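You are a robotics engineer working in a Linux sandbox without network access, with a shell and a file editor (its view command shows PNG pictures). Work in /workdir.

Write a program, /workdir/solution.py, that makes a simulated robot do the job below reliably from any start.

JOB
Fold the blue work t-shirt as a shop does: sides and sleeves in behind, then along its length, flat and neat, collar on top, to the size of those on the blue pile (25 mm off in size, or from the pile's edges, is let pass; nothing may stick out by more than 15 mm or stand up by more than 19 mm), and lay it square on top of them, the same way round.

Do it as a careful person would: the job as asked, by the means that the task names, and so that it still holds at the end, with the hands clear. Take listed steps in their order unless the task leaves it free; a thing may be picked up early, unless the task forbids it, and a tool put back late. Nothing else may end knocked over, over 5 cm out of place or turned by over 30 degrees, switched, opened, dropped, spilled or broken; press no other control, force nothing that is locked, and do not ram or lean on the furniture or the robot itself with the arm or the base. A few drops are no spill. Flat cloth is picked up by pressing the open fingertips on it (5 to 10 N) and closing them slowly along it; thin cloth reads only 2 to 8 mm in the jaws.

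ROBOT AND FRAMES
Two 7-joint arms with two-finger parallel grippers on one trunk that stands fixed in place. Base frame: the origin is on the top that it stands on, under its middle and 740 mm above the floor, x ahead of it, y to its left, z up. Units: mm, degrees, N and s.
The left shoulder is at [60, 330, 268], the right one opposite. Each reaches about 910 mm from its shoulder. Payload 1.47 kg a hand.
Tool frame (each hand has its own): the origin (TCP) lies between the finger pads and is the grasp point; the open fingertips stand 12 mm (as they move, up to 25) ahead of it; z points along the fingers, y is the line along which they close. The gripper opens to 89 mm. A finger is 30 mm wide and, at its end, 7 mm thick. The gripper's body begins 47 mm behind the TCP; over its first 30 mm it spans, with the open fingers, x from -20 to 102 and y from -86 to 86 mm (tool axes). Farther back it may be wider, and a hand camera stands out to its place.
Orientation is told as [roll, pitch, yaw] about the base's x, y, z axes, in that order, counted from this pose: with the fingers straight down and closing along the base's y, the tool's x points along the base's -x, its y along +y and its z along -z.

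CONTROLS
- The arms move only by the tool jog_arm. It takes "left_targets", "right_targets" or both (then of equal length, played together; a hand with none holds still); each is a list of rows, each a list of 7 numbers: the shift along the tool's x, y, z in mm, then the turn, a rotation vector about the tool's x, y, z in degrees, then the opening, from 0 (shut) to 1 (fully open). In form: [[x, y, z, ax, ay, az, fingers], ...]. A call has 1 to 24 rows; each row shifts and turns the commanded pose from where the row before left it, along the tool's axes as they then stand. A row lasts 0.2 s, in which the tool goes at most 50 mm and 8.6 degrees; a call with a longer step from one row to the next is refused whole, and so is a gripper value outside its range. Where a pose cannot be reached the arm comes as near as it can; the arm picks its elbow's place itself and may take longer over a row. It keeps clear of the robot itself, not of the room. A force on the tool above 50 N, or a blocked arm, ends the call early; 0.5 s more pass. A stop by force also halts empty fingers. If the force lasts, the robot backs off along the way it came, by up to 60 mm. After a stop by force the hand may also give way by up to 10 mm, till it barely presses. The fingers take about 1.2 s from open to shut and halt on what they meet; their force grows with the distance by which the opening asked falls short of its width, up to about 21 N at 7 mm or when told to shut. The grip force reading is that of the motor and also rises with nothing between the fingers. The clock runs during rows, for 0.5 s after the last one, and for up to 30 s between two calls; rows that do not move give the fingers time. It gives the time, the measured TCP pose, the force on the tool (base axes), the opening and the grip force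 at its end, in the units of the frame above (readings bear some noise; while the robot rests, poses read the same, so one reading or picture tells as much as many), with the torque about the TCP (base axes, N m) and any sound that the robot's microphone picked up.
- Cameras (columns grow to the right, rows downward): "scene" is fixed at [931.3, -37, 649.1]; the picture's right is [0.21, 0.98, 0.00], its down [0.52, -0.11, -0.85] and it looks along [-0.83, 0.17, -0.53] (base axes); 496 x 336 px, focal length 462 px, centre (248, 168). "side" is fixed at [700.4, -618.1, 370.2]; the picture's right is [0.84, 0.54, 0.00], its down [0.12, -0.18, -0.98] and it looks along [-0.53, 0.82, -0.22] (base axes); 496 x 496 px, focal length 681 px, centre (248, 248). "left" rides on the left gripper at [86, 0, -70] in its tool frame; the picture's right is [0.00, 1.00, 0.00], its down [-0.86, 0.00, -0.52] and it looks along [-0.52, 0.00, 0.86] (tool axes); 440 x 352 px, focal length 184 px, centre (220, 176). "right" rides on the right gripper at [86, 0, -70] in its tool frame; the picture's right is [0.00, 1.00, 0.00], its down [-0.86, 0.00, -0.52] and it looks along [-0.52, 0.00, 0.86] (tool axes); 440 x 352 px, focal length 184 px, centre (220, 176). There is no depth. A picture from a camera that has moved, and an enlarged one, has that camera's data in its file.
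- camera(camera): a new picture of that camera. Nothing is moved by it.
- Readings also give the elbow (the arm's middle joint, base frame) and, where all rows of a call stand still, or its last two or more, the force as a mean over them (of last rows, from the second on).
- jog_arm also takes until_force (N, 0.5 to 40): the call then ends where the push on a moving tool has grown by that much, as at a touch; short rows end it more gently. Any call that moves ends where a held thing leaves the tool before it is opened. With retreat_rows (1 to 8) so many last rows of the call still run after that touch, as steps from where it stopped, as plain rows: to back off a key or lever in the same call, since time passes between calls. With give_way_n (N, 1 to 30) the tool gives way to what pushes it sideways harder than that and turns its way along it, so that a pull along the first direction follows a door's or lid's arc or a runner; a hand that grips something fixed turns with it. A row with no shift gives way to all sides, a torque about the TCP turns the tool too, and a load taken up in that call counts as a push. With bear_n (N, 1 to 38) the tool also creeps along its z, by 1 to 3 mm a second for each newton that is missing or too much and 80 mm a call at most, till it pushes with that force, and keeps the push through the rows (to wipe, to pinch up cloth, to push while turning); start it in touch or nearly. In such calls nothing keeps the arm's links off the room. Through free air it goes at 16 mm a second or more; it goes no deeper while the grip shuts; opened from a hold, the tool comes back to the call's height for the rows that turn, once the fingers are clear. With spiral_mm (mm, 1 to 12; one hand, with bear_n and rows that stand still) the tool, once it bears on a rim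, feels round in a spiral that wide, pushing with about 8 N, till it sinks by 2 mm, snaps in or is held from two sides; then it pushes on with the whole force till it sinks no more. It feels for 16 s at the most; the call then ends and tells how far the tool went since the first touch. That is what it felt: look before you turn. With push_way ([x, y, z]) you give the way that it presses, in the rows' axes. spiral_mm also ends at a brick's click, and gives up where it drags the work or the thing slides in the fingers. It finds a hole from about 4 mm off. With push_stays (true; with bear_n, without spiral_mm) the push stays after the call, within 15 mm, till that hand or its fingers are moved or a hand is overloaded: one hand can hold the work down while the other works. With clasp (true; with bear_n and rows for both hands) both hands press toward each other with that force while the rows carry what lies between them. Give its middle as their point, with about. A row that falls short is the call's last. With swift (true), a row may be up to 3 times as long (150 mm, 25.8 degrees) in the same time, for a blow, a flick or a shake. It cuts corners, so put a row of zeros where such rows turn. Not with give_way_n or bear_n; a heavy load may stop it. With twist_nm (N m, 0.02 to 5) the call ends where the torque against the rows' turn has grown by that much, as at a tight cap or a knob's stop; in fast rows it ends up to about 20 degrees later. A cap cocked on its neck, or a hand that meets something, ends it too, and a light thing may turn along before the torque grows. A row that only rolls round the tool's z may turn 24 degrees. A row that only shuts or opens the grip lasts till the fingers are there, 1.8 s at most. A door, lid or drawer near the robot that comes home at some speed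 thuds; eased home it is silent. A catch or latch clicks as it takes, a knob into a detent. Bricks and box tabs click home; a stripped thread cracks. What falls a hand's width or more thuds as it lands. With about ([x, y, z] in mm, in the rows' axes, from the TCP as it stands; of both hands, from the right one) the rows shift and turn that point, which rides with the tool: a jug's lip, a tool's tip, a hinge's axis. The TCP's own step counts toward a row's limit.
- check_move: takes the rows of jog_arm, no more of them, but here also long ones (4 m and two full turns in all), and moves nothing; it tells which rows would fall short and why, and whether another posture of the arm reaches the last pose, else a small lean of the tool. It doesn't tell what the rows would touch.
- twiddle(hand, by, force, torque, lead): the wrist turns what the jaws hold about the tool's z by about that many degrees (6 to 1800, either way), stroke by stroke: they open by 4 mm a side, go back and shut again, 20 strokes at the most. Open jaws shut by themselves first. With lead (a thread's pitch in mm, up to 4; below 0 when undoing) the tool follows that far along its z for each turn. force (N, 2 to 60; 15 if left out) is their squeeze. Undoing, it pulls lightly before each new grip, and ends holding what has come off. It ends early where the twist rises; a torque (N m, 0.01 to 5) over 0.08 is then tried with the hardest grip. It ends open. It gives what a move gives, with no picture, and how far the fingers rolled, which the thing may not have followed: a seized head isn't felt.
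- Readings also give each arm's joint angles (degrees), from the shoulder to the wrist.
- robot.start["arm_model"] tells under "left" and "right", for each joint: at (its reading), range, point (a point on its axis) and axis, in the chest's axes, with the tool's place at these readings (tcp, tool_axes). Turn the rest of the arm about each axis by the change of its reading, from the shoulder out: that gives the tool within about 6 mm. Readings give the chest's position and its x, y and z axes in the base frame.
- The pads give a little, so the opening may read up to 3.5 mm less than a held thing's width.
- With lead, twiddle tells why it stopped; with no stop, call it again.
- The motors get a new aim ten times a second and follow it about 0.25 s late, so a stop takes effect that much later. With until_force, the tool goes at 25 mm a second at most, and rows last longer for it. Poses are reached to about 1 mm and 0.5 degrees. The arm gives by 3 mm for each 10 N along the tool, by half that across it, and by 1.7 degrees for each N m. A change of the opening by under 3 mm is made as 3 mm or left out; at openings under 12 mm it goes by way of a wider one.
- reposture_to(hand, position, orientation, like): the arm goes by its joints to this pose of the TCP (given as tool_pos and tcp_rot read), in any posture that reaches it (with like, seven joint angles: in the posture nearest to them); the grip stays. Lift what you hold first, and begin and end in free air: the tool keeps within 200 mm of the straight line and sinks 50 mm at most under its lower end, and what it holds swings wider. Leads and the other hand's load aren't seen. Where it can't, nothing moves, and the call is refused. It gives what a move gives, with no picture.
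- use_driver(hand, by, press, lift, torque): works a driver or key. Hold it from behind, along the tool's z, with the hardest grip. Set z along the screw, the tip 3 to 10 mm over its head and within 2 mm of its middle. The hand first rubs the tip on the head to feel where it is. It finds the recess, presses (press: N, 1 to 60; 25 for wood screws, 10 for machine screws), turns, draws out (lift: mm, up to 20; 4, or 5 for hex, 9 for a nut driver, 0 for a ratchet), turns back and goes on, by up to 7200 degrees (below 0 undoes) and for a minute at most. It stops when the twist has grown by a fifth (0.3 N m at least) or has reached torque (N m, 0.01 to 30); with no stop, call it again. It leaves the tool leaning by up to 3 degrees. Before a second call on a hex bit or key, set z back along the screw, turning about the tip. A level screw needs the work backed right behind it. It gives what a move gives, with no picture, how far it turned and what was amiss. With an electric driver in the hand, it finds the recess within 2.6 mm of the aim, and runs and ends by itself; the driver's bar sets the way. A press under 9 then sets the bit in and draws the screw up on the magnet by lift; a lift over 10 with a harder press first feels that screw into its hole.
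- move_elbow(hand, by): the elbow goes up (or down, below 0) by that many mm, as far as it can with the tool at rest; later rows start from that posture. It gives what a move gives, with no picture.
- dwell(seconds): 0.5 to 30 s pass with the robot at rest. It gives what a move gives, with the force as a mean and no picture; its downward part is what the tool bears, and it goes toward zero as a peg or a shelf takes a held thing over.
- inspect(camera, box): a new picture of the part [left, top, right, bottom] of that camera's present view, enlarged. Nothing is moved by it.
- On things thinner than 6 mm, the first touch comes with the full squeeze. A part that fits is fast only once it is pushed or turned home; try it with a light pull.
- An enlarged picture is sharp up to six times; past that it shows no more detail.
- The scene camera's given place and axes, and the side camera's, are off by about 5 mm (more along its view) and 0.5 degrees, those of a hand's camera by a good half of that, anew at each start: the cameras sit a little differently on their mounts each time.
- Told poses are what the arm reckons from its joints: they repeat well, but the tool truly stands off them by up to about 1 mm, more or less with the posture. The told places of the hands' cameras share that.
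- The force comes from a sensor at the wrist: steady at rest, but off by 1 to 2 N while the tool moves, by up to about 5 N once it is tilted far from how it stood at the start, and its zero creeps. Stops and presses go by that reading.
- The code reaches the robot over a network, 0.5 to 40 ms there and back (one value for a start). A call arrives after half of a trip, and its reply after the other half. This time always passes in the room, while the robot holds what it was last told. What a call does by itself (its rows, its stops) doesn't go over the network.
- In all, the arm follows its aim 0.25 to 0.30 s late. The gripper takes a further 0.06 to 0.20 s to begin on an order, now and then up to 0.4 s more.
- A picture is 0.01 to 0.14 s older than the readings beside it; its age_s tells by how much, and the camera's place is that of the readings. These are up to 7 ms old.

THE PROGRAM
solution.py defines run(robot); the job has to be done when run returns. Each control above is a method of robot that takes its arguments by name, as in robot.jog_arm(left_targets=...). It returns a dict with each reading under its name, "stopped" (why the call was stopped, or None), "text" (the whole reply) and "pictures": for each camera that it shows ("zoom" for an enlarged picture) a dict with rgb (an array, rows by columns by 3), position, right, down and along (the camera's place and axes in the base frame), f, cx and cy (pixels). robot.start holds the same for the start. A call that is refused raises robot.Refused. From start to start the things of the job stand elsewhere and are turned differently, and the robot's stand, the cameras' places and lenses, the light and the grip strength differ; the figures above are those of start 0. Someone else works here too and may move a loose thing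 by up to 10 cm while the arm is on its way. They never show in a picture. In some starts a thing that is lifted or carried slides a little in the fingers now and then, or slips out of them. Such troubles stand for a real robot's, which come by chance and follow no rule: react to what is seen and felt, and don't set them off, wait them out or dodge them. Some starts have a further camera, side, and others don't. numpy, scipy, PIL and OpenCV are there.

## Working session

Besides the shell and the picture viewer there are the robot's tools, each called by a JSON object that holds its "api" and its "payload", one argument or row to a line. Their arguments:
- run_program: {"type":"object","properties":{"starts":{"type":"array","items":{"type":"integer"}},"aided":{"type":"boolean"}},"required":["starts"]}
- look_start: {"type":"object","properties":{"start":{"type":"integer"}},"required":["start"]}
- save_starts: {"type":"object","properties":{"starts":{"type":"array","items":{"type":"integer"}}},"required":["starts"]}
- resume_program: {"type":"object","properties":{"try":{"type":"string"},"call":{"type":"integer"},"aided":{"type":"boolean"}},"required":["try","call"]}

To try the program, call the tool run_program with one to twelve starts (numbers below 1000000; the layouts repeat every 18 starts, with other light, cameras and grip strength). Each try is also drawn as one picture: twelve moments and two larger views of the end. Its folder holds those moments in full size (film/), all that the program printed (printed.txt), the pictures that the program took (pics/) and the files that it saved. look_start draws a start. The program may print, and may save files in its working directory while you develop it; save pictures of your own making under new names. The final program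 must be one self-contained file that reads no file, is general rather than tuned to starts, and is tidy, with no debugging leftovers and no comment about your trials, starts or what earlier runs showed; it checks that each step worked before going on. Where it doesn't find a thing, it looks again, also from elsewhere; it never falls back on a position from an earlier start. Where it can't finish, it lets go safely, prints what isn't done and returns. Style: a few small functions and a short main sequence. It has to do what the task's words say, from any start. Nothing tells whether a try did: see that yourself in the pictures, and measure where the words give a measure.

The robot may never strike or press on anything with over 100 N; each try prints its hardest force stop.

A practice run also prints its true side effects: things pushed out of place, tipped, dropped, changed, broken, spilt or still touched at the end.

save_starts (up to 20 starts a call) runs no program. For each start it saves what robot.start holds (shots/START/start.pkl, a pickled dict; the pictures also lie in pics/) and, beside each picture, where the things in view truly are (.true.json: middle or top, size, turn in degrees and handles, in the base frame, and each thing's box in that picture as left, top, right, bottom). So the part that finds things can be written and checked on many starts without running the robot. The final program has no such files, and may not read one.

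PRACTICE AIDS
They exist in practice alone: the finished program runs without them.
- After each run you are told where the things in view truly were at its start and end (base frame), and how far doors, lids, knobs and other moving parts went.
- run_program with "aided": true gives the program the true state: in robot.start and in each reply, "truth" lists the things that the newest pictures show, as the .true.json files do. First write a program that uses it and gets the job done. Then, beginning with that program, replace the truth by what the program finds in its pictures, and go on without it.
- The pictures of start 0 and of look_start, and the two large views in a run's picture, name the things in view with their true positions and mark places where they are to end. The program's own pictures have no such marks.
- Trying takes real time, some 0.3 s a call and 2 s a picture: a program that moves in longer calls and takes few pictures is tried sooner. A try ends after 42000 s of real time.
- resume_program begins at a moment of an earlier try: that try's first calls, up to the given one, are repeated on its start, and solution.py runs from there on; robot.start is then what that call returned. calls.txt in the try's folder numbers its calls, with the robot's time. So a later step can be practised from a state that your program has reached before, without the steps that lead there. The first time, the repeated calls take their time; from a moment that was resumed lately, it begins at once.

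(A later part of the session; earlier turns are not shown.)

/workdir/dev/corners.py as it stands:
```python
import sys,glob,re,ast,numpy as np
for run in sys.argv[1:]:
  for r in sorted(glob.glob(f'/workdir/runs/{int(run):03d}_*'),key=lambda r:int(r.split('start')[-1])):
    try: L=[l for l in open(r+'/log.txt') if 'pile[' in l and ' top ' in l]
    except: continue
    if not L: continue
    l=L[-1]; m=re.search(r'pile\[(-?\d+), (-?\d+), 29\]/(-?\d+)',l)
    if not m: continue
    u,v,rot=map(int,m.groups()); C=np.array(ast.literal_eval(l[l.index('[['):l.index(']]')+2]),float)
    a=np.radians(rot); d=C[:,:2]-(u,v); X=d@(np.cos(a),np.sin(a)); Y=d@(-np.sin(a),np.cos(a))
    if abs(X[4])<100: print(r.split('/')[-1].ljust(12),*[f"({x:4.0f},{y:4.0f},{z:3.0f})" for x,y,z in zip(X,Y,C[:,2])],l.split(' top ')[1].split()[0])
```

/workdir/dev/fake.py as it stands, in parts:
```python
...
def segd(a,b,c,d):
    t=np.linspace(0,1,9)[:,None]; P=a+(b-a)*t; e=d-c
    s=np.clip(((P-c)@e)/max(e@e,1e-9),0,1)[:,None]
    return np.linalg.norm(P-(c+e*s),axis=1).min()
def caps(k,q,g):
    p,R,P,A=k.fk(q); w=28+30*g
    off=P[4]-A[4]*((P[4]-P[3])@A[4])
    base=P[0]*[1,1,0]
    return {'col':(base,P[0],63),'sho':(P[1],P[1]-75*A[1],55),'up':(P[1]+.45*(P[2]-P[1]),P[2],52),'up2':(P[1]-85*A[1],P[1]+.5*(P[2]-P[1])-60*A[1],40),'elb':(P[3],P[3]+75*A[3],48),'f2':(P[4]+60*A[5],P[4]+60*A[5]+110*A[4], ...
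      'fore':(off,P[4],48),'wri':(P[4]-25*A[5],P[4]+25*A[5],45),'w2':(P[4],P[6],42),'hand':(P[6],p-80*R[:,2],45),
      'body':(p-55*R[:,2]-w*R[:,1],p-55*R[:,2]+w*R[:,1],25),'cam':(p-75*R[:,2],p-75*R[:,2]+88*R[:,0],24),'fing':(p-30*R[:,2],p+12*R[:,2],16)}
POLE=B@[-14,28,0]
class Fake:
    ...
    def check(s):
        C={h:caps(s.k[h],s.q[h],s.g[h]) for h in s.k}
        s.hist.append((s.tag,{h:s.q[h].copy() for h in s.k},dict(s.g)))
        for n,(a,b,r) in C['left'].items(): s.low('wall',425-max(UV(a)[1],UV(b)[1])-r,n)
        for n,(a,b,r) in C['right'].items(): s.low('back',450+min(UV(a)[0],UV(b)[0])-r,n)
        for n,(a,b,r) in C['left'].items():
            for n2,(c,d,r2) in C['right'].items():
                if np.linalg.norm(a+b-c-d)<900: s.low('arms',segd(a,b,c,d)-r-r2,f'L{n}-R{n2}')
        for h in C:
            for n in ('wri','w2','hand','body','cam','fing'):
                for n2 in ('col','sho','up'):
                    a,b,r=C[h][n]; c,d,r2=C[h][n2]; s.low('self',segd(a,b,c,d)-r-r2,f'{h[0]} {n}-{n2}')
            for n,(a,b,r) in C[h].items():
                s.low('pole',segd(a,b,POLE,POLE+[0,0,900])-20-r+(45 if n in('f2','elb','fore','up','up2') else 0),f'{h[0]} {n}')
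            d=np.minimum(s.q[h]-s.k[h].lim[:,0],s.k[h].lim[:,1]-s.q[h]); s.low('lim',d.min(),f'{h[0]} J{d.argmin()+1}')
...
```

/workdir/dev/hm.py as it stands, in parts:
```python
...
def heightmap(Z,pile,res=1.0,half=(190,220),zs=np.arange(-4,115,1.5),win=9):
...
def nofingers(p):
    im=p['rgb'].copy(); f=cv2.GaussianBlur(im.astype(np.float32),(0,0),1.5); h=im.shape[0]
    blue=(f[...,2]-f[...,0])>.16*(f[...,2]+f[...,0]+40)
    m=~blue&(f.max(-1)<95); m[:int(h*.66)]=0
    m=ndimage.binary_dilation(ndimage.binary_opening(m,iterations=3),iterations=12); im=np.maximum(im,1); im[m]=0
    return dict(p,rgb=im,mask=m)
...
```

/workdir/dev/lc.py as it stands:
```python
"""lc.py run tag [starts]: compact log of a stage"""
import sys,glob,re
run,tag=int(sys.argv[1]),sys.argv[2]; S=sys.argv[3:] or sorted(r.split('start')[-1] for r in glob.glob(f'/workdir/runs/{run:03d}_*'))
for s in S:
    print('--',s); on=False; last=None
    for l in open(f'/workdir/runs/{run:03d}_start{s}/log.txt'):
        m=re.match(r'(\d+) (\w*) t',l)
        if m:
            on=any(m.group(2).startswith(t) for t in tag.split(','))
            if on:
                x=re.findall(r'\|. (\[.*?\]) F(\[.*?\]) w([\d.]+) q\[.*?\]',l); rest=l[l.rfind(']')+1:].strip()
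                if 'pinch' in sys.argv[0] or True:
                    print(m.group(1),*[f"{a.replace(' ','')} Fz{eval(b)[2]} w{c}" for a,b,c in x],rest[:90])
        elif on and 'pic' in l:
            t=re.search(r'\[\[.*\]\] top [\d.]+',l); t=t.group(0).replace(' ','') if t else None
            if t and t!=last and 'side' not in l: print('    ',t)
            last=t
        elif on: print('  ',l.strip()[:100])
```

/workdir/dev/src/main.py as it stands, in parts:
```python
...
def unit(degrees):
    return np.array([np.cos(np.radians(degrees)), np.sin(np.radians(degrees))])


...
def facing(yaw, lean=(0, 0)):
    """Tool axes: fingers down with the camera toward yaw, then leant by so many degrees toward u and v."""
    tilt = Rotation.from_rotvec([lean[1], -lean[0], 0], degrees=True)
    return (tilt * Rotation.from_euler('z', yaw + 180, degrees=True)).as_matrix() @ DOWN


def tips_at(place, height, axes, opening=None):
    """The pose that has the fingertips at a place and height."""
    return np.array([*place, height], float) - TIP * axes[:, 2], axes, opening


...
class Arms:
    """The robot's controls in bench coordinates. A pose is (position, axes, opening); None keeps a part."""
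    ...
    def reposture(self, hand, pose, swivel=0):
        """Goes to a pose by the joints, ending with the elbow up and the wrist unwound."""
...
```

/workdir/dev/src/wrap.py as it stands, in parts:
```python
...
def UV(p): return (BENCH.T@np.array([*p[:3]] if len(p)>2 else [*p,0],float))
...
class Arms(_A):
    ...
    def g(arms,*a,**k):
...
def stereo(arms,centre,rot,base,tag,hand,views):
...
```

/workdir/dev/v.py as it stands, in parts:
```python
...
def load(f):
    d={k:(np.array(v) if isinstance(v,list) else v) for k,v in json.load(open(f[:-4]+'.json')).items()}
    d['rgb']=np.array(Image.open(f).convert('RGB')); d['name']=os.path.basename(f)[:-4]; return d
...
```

```bash
cd /workdir/dev; cat > wd.py <<'E'
"""wd.py run : strip widths from stereo"""
from hm import *
def meas(a):
    name,S=a; Z=[nofingers(p) for p in S['Z']]; base=S['base']; pile=(*S['centre'],S['rot']); half=(400,210); res=1.25
    H,col,X,Y=heightmap(Z,pile,res,half,zs=np.arange(-4,52,1.5))
    f=col.astype(float); blue=(f[...,2]-f[...,0])>.16*(f[...,2]+f[...,0]+40); blue&=X<372
    lab,_=ndimage.label(ndimage.binary_opening(blue,iterations=2)); m=ndimage.binary_fill_holes(lab==1+np.argmax(np.bincount(lab.ravel())[1:]))
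    let=ndimage.binary_erosion(m,iterations=8)&~blue&(f.min(-1)>120); P=np.c_[X[let],Y[let]]; P=P[np.abs(P[:,0]-np.median(P[:,0]))<25]
    c=np.array([np.median(P[:,0]),np.percentile(P[:,1],[1,99]).mean()])
    w=S['work']; K=[UV(k[:2])-S['centre'] for k in w['own_corners']+[w['neck']]]
    Q=np.c_[X[m],Y[m]]; xs=np.arange(-400,1,20)+c[0]; e=[Q[np.abs(Q[:,0]-x)<2,1].max() for x in xs]; th=np.arctan(np.polyfit(xs,e,1)[0])
    R=np.array([[np.cos(th),-np.sin(th)],[np.sin(th),np.cos(th)]]); L=(Q-c)@R
    out=f"{name:6s} {S['tag']} way {np.degrees(th):4.1f} c({c[0]+250:.0f},{c[1]-200:.0f}) len {L[:,0].min():.0f}..{L[:,0].max():.0f} |"
    for al in (-470,-400,-300,-170,-60,40,120):
        k=np.abs(L[:,0]-al)<3
        out+=f" {L[k,1].max():.0f}/{L[k,1].min():.0f}" if k.any() else ' -'
    return out+' | '+' '.join('({:.0f},{:.0f})'.format(*((k-c)@R)) for k in K)+f" top {w['top_z']:.0f}"
if __name__=='__main__':
    from multiprocessing import Pool
    J=[]
    for r in sorted(glob.glob(f'/workdir/runs/{int(sys.argv[1]):03d}_*/stereo.pkl'),key=lambda r:int(r.split('start')[-1].split('/')[0])):
        s=r.split('start')[-1].split('/')[0]; J+=[(s,S) for S in pickle.load(open(r,'rb')) if S['base']==0]
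    cv2.setNumThreads(1)
    for o in Pool(2).map(meas,J): print(o)
E
python3 wd.py 21; python3 lc.py 21 lay_on 1 9 15| cut -c1-150
```

```text
0      wall way  6.0 c(386,-135) len -509..184 | 131/-178 123/-189 112/-199 101/-212 107/-226 122/-243 117/-221 | (-478,-10) (-505,-189) (34,-264) (76,-71) (160,-1) top 30
0      fron way  3.3 c(398,-206) len -509..187 | 114/-129 115/-123 123/-126 126/-120 119/-121 122/-130 118/-137 | (-478,-27) (-486,-87) (58,27) (51,-101) (165,-5) top 28
1      wall way  8.6 c(391,-141) len -515..180 | 155/-158 145/-183 119/-197 129/-208 129/-231 127/-244 119/-204 | (-461,6) (-514,-160) (15,-257) (74,-69) (161,-15) top 35
1      fron way  5.5 c(402,-189) len -516..181 | 120/-126 124/-132 124/-123 131/-117 127/-116 122/-121 117/-120 | (-457,-18) (-503,-77) (39,20) (51,-91) (162,-15) top 32
2      wall way  5.6 c(385,-121) len -485..187 | 111/0 104/-201 86/-221 79/-254 100/-242 105/-250 106/-213 | (-453,-76) (-416,-182) (18,-271) (81,-61) (164,1) top 35
2      fron way  8.5 c(405,-203) len -478..175 | 114/-23 111/-113 102/-102 99/-69 106/-56 106/-107 84/-143 | (-462,-62) (-436,-66) (86,-44) (-2,-69) (159,-25) top 61
3      wall way  6.8 c(401,-116) len -492..189 | 113/-117 111/-205 94/-239 97/-231 90/-245 110/-269 100/-210 | (-465,-32) (-435,-201) (27,-291) (70,-111) (168,-4) top 39
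3      fron way  7.3 c(415,-166) len -488..182 | 84/-130 90/-127 104/-115 119/-99 105/-117 83/-121 64/-146 | (-466,-14) (-449,-26) (98,-6) (8,-127) (160,-40) top 45
4      wall way  5.6 c(392,-118) len -516..187 | 111/-204 112/-206 107/-221 90/-240 106/-250 108/-261 105/-230 | (-484,-27) (-499,-211) (35,-282) (58,-121) (166,-3) top 23
4      fron way  3.2 c(410,-186) len -501..188 | 94/-138 101/-134 106/-129 107/-117 104/-113 104/-116 100/-117 | (-487,-41) (-498,-50) (42,77) (43,-113) (167,-11) top 28
6      wall way  5.3 c(390,-131) len -509..185 | 121/-195 121/-200 98/-219 107/-229 104/-240 115/-244 111/-222 | (-479,-26) (-505,-200) (32,-267) (70,-99) (158,-2) top 26
6      fron way  3.1 c(400,-198) len -512..187 | 100/-143 111/-128 119/-131 122/-124 114/-125 116/-133 109/-139 | (-471,-39) (-494,-57) (49,49) (45,-109) (163,-9) top 29
7      wall way  3.3 c(388,-149) len -486..195 | 116/-29 113/-203 102/-217 115/-225 111/-223 127/-229 132/-223 | (-453,-35) (-431,-193) (39,-255) (94,-62) (171,25) top 39
7      fron way  3.6 c(409,-201) len -489..195 | 113/-124 109/-130 121/-135 123/-88 117/-101 115/-126 107/-142 | (-454,-31) (-424,-54) (96,-8) (55,-81) (171,-9) top 54
8      wall way  3.5 c(379,-153) len -498..184 | 127/-226 124/-204 113/-211 118/-213 117/-225 131/-221 141/-223 | (-462,-6) (-494,-191) (43,-242) (96,-54) (162,15) top 29
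8      fron way  2.7 c(396,-214) len -500..190 | 115/-134 118/-138 131/-131 130/-125 126/-120 123/-121 116/-121 | (-462,-18) (-497,-63) (41,36) (57,-85) (164,-6) top 30
9      wall way  4.4 c(389,-136) len -511..189 | 112/-198 116/-211 104/-210 92/-215 110/-235 116/-245 119/-222 | (-480,-13) (-500,-189) (25,-260) (74,-68) (166,2) top 24
9      fron way  4.1 c(400,-201) len -511..189 | 112/-134 111/-124 112/-131 117/-125 112/-124 113/-130 107/-130 | (-483,-22) (-497,-66) (53,15) (55,-79) (168,-15) top 28
14     wall way  3.7 c(390,-128) len -514..185 | 103/-205 94/-209 93/-216 95/-226 92/-246 114/-250 114/-221 | (-477,-13) (-505,-199) (26,-269) (70,-57) (159,-5) top 28
14     fron way  1.2 c(406,-217) len -503..183 | 93/-133 102/-127 108/-127 112/-126 105/-121 105/-119 106/-121 | (-481,-22) (-500,-61) (37,77) (54,-81) (158,-10) top 32
15     wall way  5.0 c(385,-132) len -507..186 | 122/-201 117/-199 97/-205 87/-223 114/-239 119/-235 122/-224 | (-475,-21) (-504,-199) (35,-265) (76,-41) (159,2) top 29
15     fron way  2.6 c(396,-200) len -501..187 | 102/-135 111/-131 115/-125 114/-116 113/-116 116/-122 116/-126 | (-473,-37) (-498,-68) (59,11) (60,-83) (161,-7) top 36
-- 1
103 [541,-198,200] Fz0.1 w62.3 [204,-319,314] Fz-0.3 w88.3 
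   REFUSED reposture_to it found no way there; nothing moved
104 [541,-198,200] Fz0.2 w62.3 [216,-141,129] Fz-0.1 w88.3 chest position: [-0.1,
105 [231,-279,120] Fz0.2 w62.3 [216,-141,129] Fz-0.3 w88.3 
     [[-50,-251,3],[-91,-314,2],[439,-165,5],[462,-274,1],[566,-188,2]]top32.0
108 [228,-278,5] Fz0.4 w53.6 [215,-130,16] Fz0.4 w53.3 
109 [229,-281,5] Fz8.5 w7.8 [218,-136,14] Fz10.1 w4.7 
110 [229,-276,1] Fz2.0 w62.3 [213,-131,12] Fz1.4 w62.3 
111 [229,-278,5] Fz7.6 w8.1 [214,-132,14] Fz10.9 w6.8 
   DRAPE span 154 [(58, -6), (52, -6), (48, -26), (48, -22), (48, -11), (48, -3)]
112 [552,-157,395] Fz-0.6 w7.8 [399,-132,396] Fz-0.7 w6.5 
     [[419,-145,108],[567,-157,106],[452,-132,195],[457,-162,134],[526,-123,82]]top434.0
115 [769,73,395] Fz-0.6 w7.8 [619,36,394] Fz-0.2 w6.5 
     [[648,57,107],[781,97,107],[668,69,195],[681,43,134],[723,114,84]]top434.0
118 [840,-219,55] Fz1.1 w7.8 [694,-256,55] Fz2.4 w6.5 
     [[643,-9,56],[794,37,55],[680,-58,65],[677,-9,53],[723,64,41]]top97.0
121 [841,-218,53] Fz0.0 w26.7 [694,-257,55] Fz1.0 w26.4 
122 [810,-263,143] Fz-0.3 w26.7 [663,-300,144] Fz0.0 w26.4 
123 [810,-262,143] Fz-0.1 w26.7 [350,-300,221] Fz-0.5 w26.4 
-- 9
103 [540,-200,200] Fz0.1 w61.9 [204,-320,315] Fz-0.2 w88.8 
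   REFUSED reposture_to it found no way there; nothing moved
104 [540,-200,200] Fz-0.2 w61.9 [221,-158,124] Fz0.3 w88.8 chest position: [0.2, -0
105 [236,-292,121] Fz0.4 w61.9 [221,-158,124] Fz0.3 w88.8 
     [[-81,-257,2],[-91,-302,2],[452,-182,8],[460,-275,13],[569,-204,2]]top28.0
108 [232,-293,5] Fz0.6 w52.8 [221,-156,15] Fz0.7 w52.8 
109 [232,-295,5] Fz8.8 w7.6 [224,-162,15] Fz13.0 w7.9 
   DRAPE span 142 [(60, -8), (54, -8), (48, -17), (48, -9), (52, -6), (56, -2)]
110 [542,-153,395] Fz-1.2 w7.2 [398,-129,395] Fz-0.8 w6.8 
     [[373,-148,73],[527,-163,90],[448,-118,159],[467,-150,109],[502,-123,66]]top419.0
113 [780,25,396] Fz-0.7 w6.8 [640,-8,397] Fz0.1 w6.8 
     [[653,-25,72],[774,25,90],[696,38,154],[721,16,112],[735,53,67]]top421.0
116 [844,-272,58] Fz1.3 w7.2 [711,-299,60] Fz7.2 w7.2 
     [[657,-49,50],[798,-9,48],[731,-52,73],[709,-47,50],[738,30,41]]top91.0
119 [844,-272,57] Fz-0.8 w25.9 [711,-298,61] Fz0.7 w26.8 
120 [813,-314,145] Fz-1.2 w25.9 [678,-342,141] Fz-0.7 w26.8 
121 [813,-315,146] Fz-0.9 w25.9 [351,-300,224] Fz-0.1 w26.8 
-- 15
103 [541,-198,201] Fz-0.4 w62.4 [205,-319,314] Fz0.1 w88.8 
104 [541,-199,201] Fz-0.5 w62.4 [216,-167,120] Fz-0.2 w88.8 
105 [221,-262,120] Fz-0.3 w62.4 [215,-167,120] Fz0.2 w88.8 
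     [[-75,-259,2],[-98,-291,2],[455,-186,7],[460,-280,7],[557,-199,2]]top36.0
108 [221,-265,5] Fz-0.4 w53.6 [217,-168,16] Fz0.2 w53.2 
109 [221,-268,5] Fz9.2 w6.8 [220,-174,14] Fz10.9 w6.8 
   DRAPE span 101 [(68, -4), (62, -6), (48, -5), (48, -6), (52, -6), (56, -4)]
110 [499,-147,396] Fz-1.6 w6.0 [401,-133,393] Fz-0.2 w6.0 
     [[401,-161,77],[473,-149,84],[414,-120,156],[495,-144,124],[473,-93,66]]top414.0
113 [727,119,394] Fz-1.4 w6.0 [627,98,394] Fz-0.3 w6.0 
     [[680,71,80],[710,127,81],[651,122,153],[720,136,123],[676,168,66]]top411.0
116 [802,-197,57] Fz0.7 w6.0 [707,-219,63] Fz5.8 w6.4 
     [[672,35,52],[730,82,54],[660,2,76],[739,54,63],[690,99,41]]top91.0
119 [802,-197,56] Fz-0.3 w27.2 [707,-219,64] Fz0.3 w26.0 
120 [770,-240,146] Fz-0.4 w27.2 [675,-263,145] Fz0.3 w26.0 
121 [771,-240,146] Fz-0.4 w27.2 [351,-300,222] Fz0.1 w26.0 
```

```bash
cd /workdir/dev; for s in 12 1 8 9 15 4; do echo == $s; grep -E 'push_pile|PUSH|PILE' ../runs/021_start$s/log.txt | cut -c1-110,190-330; done; grep -h -o 'pile\[[^ ]*, [^ ]*, 29\]/[-0-9]*' ../runs/021_start4/log.txt | uniq; python3 corners.py 21
```

```text
== 12
PILE [ 784.5 -107.3] -12.1 271 354
3 push_pile t4.7 r6 |l [585, -167, 129] F[0.4, 0.2, 0.2] w88.8 q[-17, -2, 25, 136, -16, 35, -128] |r [311, -34
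4 push_pile t6.2 r7 |l [585, -167, 0] F[-1.4, 1.6, 6.6] w62.4 q[-12, 18, 16, 136, -45, 19, -103] |r [311, -342
5 push_pile t9.0 r12 |l [657, -211, -2] F[-4.5, 2.5, 9.3] w60.9 q[-10, 30, 14, 117, -39, 29, -100] |r [311, -3
6 push_pile t10.2 r14 |l [634, -210, 52] F[0.1, 0.3, 0.2] w62.4 q[-11, 21, 18, 121, -34, 34, -102] |r [311, -33 (left hand): the held thing left the tool; the commanded pose is now the measured one 
TROUBLE push_pile stopped in row 3 (left hand): the held thing left the tool; the commanded pose is now the me
== 1
PILE [770.6 -80. ] 9.4 269 350
93 push_pile t161.5 r2921 |l [950, -36, 130] F[0.1, -0.3, 0.0] w26.7 q[-25, 52, -1, 52, -2, 71, 29] |r [205, -
94 push_pile t163.3 r2923 |l [950, -37, -3] F[-1.1, -0.1, 2.9] w62.9 q[-25, 60, -2, 60, -1, 55, 29] |r [205, -
95 push_pile t165.8 r2931 |l [877, -41, -3] F[1.0, 0.4, -0.1] w62.9 q[-21, 45, -3, 87, -1, 44, 35] |r [205, -3
96 push_pile t167.1 r2933 |l [901, -36, 140] F[0.2, -0.4, -0.3] w62.3 q[-22, 38, -3, 74, 0, 63, 33] |r [205, -
PUSH [47.  3.]
PILE [726.2 -93.5] 13.8 269 350
139 push_pile t232.1 r3492 |l [545, -113, 130] F[0.3, -0.4, -0.2] w88.7 q[10, -10, 0, 143, -20, 44, -97] |r [3
140 push_pile t233.9 r3493 |l [544, -113, -1] F[-1.0, 2.8, 8.7] w63.9 q[8, 10, -2, 146, -38, 22, -79] |r [351,
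141 push_pile t235.2 r3494 |l [558, -112, 0] F[-0.2, 1.9, 6.1] w59.5 q[6, 11, -2, 145, -36, 22, -83] |r [351, in row 3 (left hand): the held thing left the tool; the commanded pose is now the measured one 
TROUBLE push_pile stopped in row 3 (left hand): the held thing left the tool; the commanded pose is now the me
== 8
PILE [782.6 -98.6] -1.3 265 345
93 push_pile t166.7 r3003 |l [968, -48, 130] F[0.0, 0.3, -0.2] w26.9 q[-25, 53, -1, 52, -3, 67, 20] |r [205, -
94 push_pile t168.5 r3004 |l [968, -49, -3] F[0.6, -0.4, 0.3] w62.7 q[-24, 62, -1, 59, -3, 51, 20] |r [205, -3
95 push_pile t171.3 r3018 |l [865, -18, -2] F[1.8, 0.8, 1.4] w62.7 q[-19, 40, -6, 99, -2, 34, 35] |r [205, -32
96 push_pile t173.5 r3020 |l [891, -14, 139] F[0.1, 0.1, -0.2] w62.7 q[-20, 32, -7, 86, -1, 54, 33] |r [205, -
PUSH [62. 13.]
PILE [ 724.9 -112.7] 15.1 265 345
139 push_pile t240.9 r3736 |l [534, -93, 130] F[0.1, -0.1, 0.0] w88.7 q[10, -14, 0, 147, -20, 44, -96] |r [350
140 push_pile t243.3 r3738 |l [534, -94, -2] F[-0.6, 0.3, 7.1] w63.2 q[6, 8, -1, 150, -40, 21, -77] |r [350, -
141 push_pile t246.9 r3775 |l [629, -32, -4] F[-2.6, 2.3, 7.0] w70.4 q[-10, 11, -5, 149, -41, 9, -111] |r [350
142 push_pile t247.9 r3782 |l [608, -32, 42] F[0.1, 0.4, 0.4] w62.4 q[-9, -1, -2, 154, -30, 17, -119] |r [350,n row 2 (left hand): the held thing left the tool; the commanded pose is now the measured one 
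TROUBLE push_pile stopped in row 2 (left hand): the held thing left the tool; the commanded pose is now the me
== 9
PILE [ 800.4 -127.8] 5.2 268 349
93 push_pile t159.3 r3152 |l [987, -85, 129] F[0.4, -0.4, -0.7] w26.4 q[-21, 54, -1, 53, -8, 58, 32] |r [204, 
94 push_pile t160.9 r3153 |l [988, -86, 1] F[-1.3, -0.6, 3.4] w62.8 q[-20, 64, -2, 57, -9, 44, 34] |r [204, -3
95 push_pile t163.5 r3159 |l [894, -78, 1] F[5.4, -0.3, 5.6] w62.8 q[-12, 45, -8, 92, -10, 30, 48] |r [204, -3
96 push_pile t165.4 r3163 |l [913, -74, 133] F[0.1, -0.4, -0.2] w61.9 q[-14, 37, -7, 81, -8, 50, 42] |r [204, 
PUSH [67.  7.]
PILE [ 738.1 -140.1] 12.7 268 349
137 push_pile t223.2 r3635 |l [555, -152, 131] F[0.7, -0.1, -0.6] w88.8 q[10, -3, 2, 136, -20, 44, -96] |r [35
138 push_pile t226.2 r3638 |l [556, -152, 0] F[-0.0, -0.4, 2.0] w61.9 q[10, 15, -1, 138, -34, 24, -82] |r [351in row 6 (left hand): the held thing left the tool; the commanded pose is now the measured one 
TROUBLE push_pile stopped in row 6 (left hand): the held thing left the tool; the commanded pose is now the me
== 15
PILE [777.7 -51.1] 0.8 267 348
93 push_pile t149.5 r2757 |l [961, -6, 130] F[0.2, -0.1, -0.4] w26.4 q[-28, 52, -1, 52, -1, 71, 17] |r [205, -
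94 push_pile t151.0 r2758 |l [961, -6, -3] F[0.5, -0.1, 0.9] w62.8 q[-28, 60, -2, 61, 0, 54, 18] |r [205, -319
95 push_pile t154.5 r2774 |l [857, 15, -3] F[-0.7, 0.4, 2.7] w62.8 q[-23, 39, -5, 99, 1, 38, 30] |r [205, -319
96 push_pile t156.0 r2775 |l [881, 21, 139] F[0.4, 0.3, -0.3] w62.4 q[-24, 30, -6, 88, 1, 58, 28] |r [205, -31
PUSH [67. 11.]
PILE [713.7 -63.1] 13.6 267 348
137 push_pile t214.1 r3287 |l [525, -58, 130] F[1.1, 0.3, -0.4] w88.8 q[8, -22, -1, 153, -20, 44, -100] |r [35
138 push_pile t216.2 r3289 |l [527, -59, 0] F[1.8, 0.2, 4.3] w62.8 q[2, 3, 0, 156, -44, 19, -78] |r [350, -300
139 push_pile t217.8 r3290 |l [546, -54, -1] F[0.1, 0.8, 4.3] w60.1 q[0, 4, -1, 155, -45, 17, -81] |r [350, -3ow 3 (left hand): the held thing left the tool; the commanded pose is now the measured one 
TROUBLE push_pile stopped in row 3 (left hand): the held thing left the tool; the commanded pose is now the me
== 4
PILE [713.7 -93.3] 3.0 271 356
3 push_pile t4.5 r6 |l [533, -147, 130] F[0.1, 0.3, 0.0] w88.8 q[13, -8, 1, 141, -20, 41, -105] |r [253, -298,
4 push_pile t6.3 r28 |l [533, -146, 0] F[-1.3, 3.0, 10.3] w63.3 q[12, 12, -2, 144, -38, 20, -87] |r [253, -298
5 push_pile t9.3 r78 |l [620, -163, -4] F[-1.8, -1.2, 4.6] w66.1 q[6, 22, -2, 130, -30, 24, -92] |r [253, -298
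6 push_pile t10.6 r80 |l [596, -166, 138] F[0.6, 0.2, 0.5] w62.4 q[6, 2, 3, 128, -20, 45, -101] |r [253, -298,
PUSH [-52.   9.]
PILE [766.2 -78.6] 13.6 271 356
99 push_pile t162.2 r3151 |l [950, -52, 130] F[0.4, 0.1, 0.1] w26.3 q[-24, 55, -2, 47, -2, 74, 35] |r [205, -3
100 push_pile t163.9 r3152 |l [951, -51, -3] F[0.3, 0.1, 0.3] w62.4 q[-23, 62, -2, 56, -1, 57, 35] |r [205, -3
101 push_pile t165.9 r3157 |l [903, -68, -3] F[2.8, 0.2, 1.8] w62.4 q[-22, 52, 0, 76, -4, 48, 38] |r [205, -31
102 push_pile t168.0 r3159 |l [928, -62, 139] F[0.4, -0.0, 0.3] w62.4 q[-23, 48, 0, 57, -2, 70, 35] |r [205, -
PUSH [24. -2.]
PILE [744.6 -84.9] 13.2 271 356
143 push_pile t222.0 r3507 |l [947, -120, 130] F[0.3, 0.1, 0.1] w88.8 q[-17, 53, -1, 53, -8, 64, 44] |r [350, 
144 push_pile t223.5 r3508 |l [947, -120, 0] F[-1.3, 0.6, 3.7] w62.4 q[-17, 62, -2, 58, -8, 50, 45] |r [350, -
145 push_pile t225.8 r3547 |l [885, -159, 0] F[4.9, 1.6, 5.2] w62.4 q[-12, 52, -1, 78, -11, 40, 43] |r [350, -
146 push_pile t227.9 r3559 |l [904, -161, 133] F[0.5, -0.2, -0.3] w61.9 q[-14, 47, 0, 63, -8, 60, 38] |r [350,
PUSH [ 32. -10.]
pile[713, -97, 29]/3
pile[766, -81, 29]/13
pile[744, -88, 29]/13
021_start1   ( -59, 104, 56) (  99, 112, 54) ( -34,  49, 65) ( -26,  96, 53) (  37, 156, 41) 86.0
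021_start4   (  55, 131, 41) (  75, 139, 45) ( -50, 145, 59) (  72, 126, 54) (  74, 211,  8) 103.0
021_start8   ( -37, 120, 53) (  92, 108, 49) ( -24,  39, 56) (   4,  87, 57) (  43, 145, 41) 82.0
021_start9   ( -57, 113, 49) (  90, 121, 47) (  13,  93, 73) (  -6, 105, 49) (  39, 170, 41) 90.0
021_start15  ( -13, 107, 52) (  54, 139, 53) ( -33,  80, 76) (  57, 112, 63) (  20, 165, 41) 91.0
```

```bash
cd /workdir/dev; cat > dap.py <<'E'
from fake import *
import fake
G={}; exec(open('src/main.py').read(),G); globals().update({k:G[k] for k in 'Arms tips_at facing unit'.split()})
def marg(f):
    C={h:caps(f.k[h],f.q[h],f.g[h]) for h in f.k}
    L=sorted((round(segd(a,b,c,d)-r-r2),f'L{n}-R{n2}') for n,(a,b,r) in C['left'].items() for n2,(c,d,r2) in C['right'].items())
    P=min((round(segd(a,b,POLE,POLE+[0,0,900])-20-r),n) for n,(a,b,r) in C['right'].items())
    return L[:3],P
def case(right,way,kink,lean,h,sw,left=None,lsw=10,lh=200,ll=0):
    f=Fake(0,0); a=Arms(f); f.g['left']=.6;f.g['right']=.6
    a.reposture('left',tips_at(left if left is not None else (540,-200),lh,facing(way,ll*unit(way))),lsw)
    a.reposture('right',tips_at(right,h,facing(way+kink,lean*unit(way+kink))),sw)
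    return marg(f),np.round(f.q['right']).astype(int).tolist(),np.round(f.q['left']).astype(int).tolist()
if __name__=='__main__':
  print('acc',case((216,-167),-87.4,5,48,120,10)); print('acc',case((229,-166),-87,5,48,120,10)); print('ref',case((228,-160),-87.3,5,48,120,10));print('ref',case((221,-155),-86,5,48,120,10))
  for kink,lean,h,sw in ((5,48,120,10),(15,48,120,10),(20,48,120,10),(20,48,120,30),(20,48,120,-10),(15,42,120,10),(15,42,120,30),(20,42,120,30),(15,42,15,30),(15,42,60,30),(15,42,15,10),(15,42,120,50)):
    print(kink,lean,h,sw,case((222,-138),-86,kink,lean,h,sw),case((222,-138),-86,kink,lean,h,sw,np.array([232,-280]),25,h-10)[0][0][:2])
E
python3 dap.py
```

```text
acc (([(18, 'Lsho-Rf2'), (24, 'Lup2-Rf2'), (76, 'Lsho-Rw2')], (60, 'f2')), [74, 17, 10, 119, -43, 79, 143], [1, 1, 10, 117, 0, 63, -31])
acc (([(11, 'Lsho-Rf2'), (16, 'Lup2-Rf2'), (72, 'Lsho-Rw2')], (71, 'f2')), [73, 18, 10, 116, -44, 80, 142], [1, 1, 10, 117, 0, 63, -31])
ref (([(5, 'Lsho-Rf2'), (10, 'Lup2-Rf2'), (66, 'Lsho-Rw2')], (70, 'f2')), [74, 19, 10, 116, -43, 80, 142], [1, 1, 10, 117, 0, 63, -31])
ref (([(10, 'Lsho-Rf2'), (15, 'Lup2-Rf2'), (65, 'Lsho-Rw2')], (59, 'f2')), [75, 18, 10, 117, -43, 80, 143], [1, 1, 10, 117, 0, 63, -30])
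5 48 120 10 (([(-4, 'Lsho-Rf2'), (2, 'Lup2-Rf2'), (48, 'Lsho-Rw2')], (58, 'fore')), [76, 20, 10, 114, -43, 81, 143], [1, 1, 10, 117, 0, 63, -30]) [(6, 'Lsho-Rf2'), (14, 'Lup2-Rf2')]
15 48 120 10 (([(37, 'Lsho-Rf2'), (42, 'Lup2-Rf2'), (63, 'Lsho-Rhand')], (32, 'f2')), [77, 15, 10, 122, -48, 75, 140], [1, 1, 10, 117, 0, 63, -30]) [(44, 'Lsho-Rf2'), (51, 'Lup2-Rf2')]
20 48 120 10 (([(57, 'Lsho-Rf2'), (62, 'Lup2-Rf2'), (70, 'Lsho-Rhand')], (22, 'f2')), [77, 12, 10, 125, -50, 72, 138], [1, 1, 10, 117, 0, 63, -30]) [(64, 'Lsho-Rf2'), (71, 'Lup2-Rf2')]
20 48 120 30 (([(56, 'Lsho-Rf2'), (61, 'Lup2-Rf2'), (70, 'Lsho-Rhand')], (25, 'f2')), [58, 14, 30, 125, -54, 75, 140], [1, 1, 10, 117, 0, 63, -30]) [(62, 'Lsho-Rf2'), (69, 'Lup2-Rf2')]
20 48 120 -10 (([(58, 'Lsho-Rf2'), (63, 'Lup2-Rf2'), (70, 'Lsho-Rhand')], (20, 'f2')), [96, 12, -10, 126, -47, 69, 136], [1, 1, 10, 117, 0, 63, -30]) [(66, 'Lsho-Rf2'), (73, 'Lup2-Rf2')]
15 42 120 10 (([(39, 'Lsho-Rf2'), (44, 'Lup2-Rf2'), (72, 'Lsho-Rhand')], (40, 'f2')), [74, 11, 10, 124, -44, 70, 136], [1, 1, 10, 117, 0, 63, -30]) [(51, 'Lsho-Rf2'), (59, 'Lup2-Rf2')]
15 42 120 30 (([(39, 'Lsho-Rf2'), (44, 'Lup2-Rf2'), (72, 'Lsho-Rhand')], (43, 'f2')), [56, 13, 30, 123, -48, 73, 138], [1, 1, 10, 117, 0, 63, -30]) [(50, 'Lsho-Rf2'), (57, 'Lup2-Rf2')]
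20 42 120 30 (([(57, 'Lsho-Rf2'), (62, 'Lup2-Rf2'), (77, 'Lsho-Rhand')], (36, 'f2')), [55, 10, 30, 127, -49, 69, 135], [1, 1, 10, 117, 0, 63, -30]) [(68, 'Lsho-Rf2'), (68, 'Lw2-Rcam')]
15 42 15 30 (([(73, 'Lsho-Rwri'), (78, 'Lsho-Rfore'), (80, 'Lup2-Rwri')], (58, 'f2')), [55, 28, 30, 123, -59, 68, 151], [1, 1, 10, 117, 0, 63, -30]) [(69, 'Lw2-Rcam'), (75, 'Lhand-Rcam')]
15 42 60 30 (([(68, 'Lsho-Rf2'), (74, 'Lup2-Rf2'), (80, 'Lsho-Rw2')], (51, 'f2')), [55, 21, 30, 124, -54, 69, 146], [1, 1, 10, 117, 0, 63, -30]) [(68, 'Lw2-Rcam'), (75, 'Lhand-Rcam')]
15 42 15 10 (([(76, 'Lsho-Rwri'), (80, 'Lsho-Rfore'), (82, 'Lup2-Rwri')], (53, 'f2')), [73, 25, 10, 124, -52, 61, 147], [1, 1, 10, 117, 0, 63, -30]) [(69, 'Lw2-Rcam'), (75, 'Lhand-Rcam')]
15 42 120 50 (([(38, 'Lsho-Rf2'), (43, 'Lup2-Rf2'), (72, 'Lsho-Rhand')], (46, 'f2')), [37, 17, 50, 123, -52, 77, 141], [1, 1, 10, 117, 0, 63, -30]) [(47, 'Lsho-Rf2'), (54, 'Lup2-Rf2')]
```

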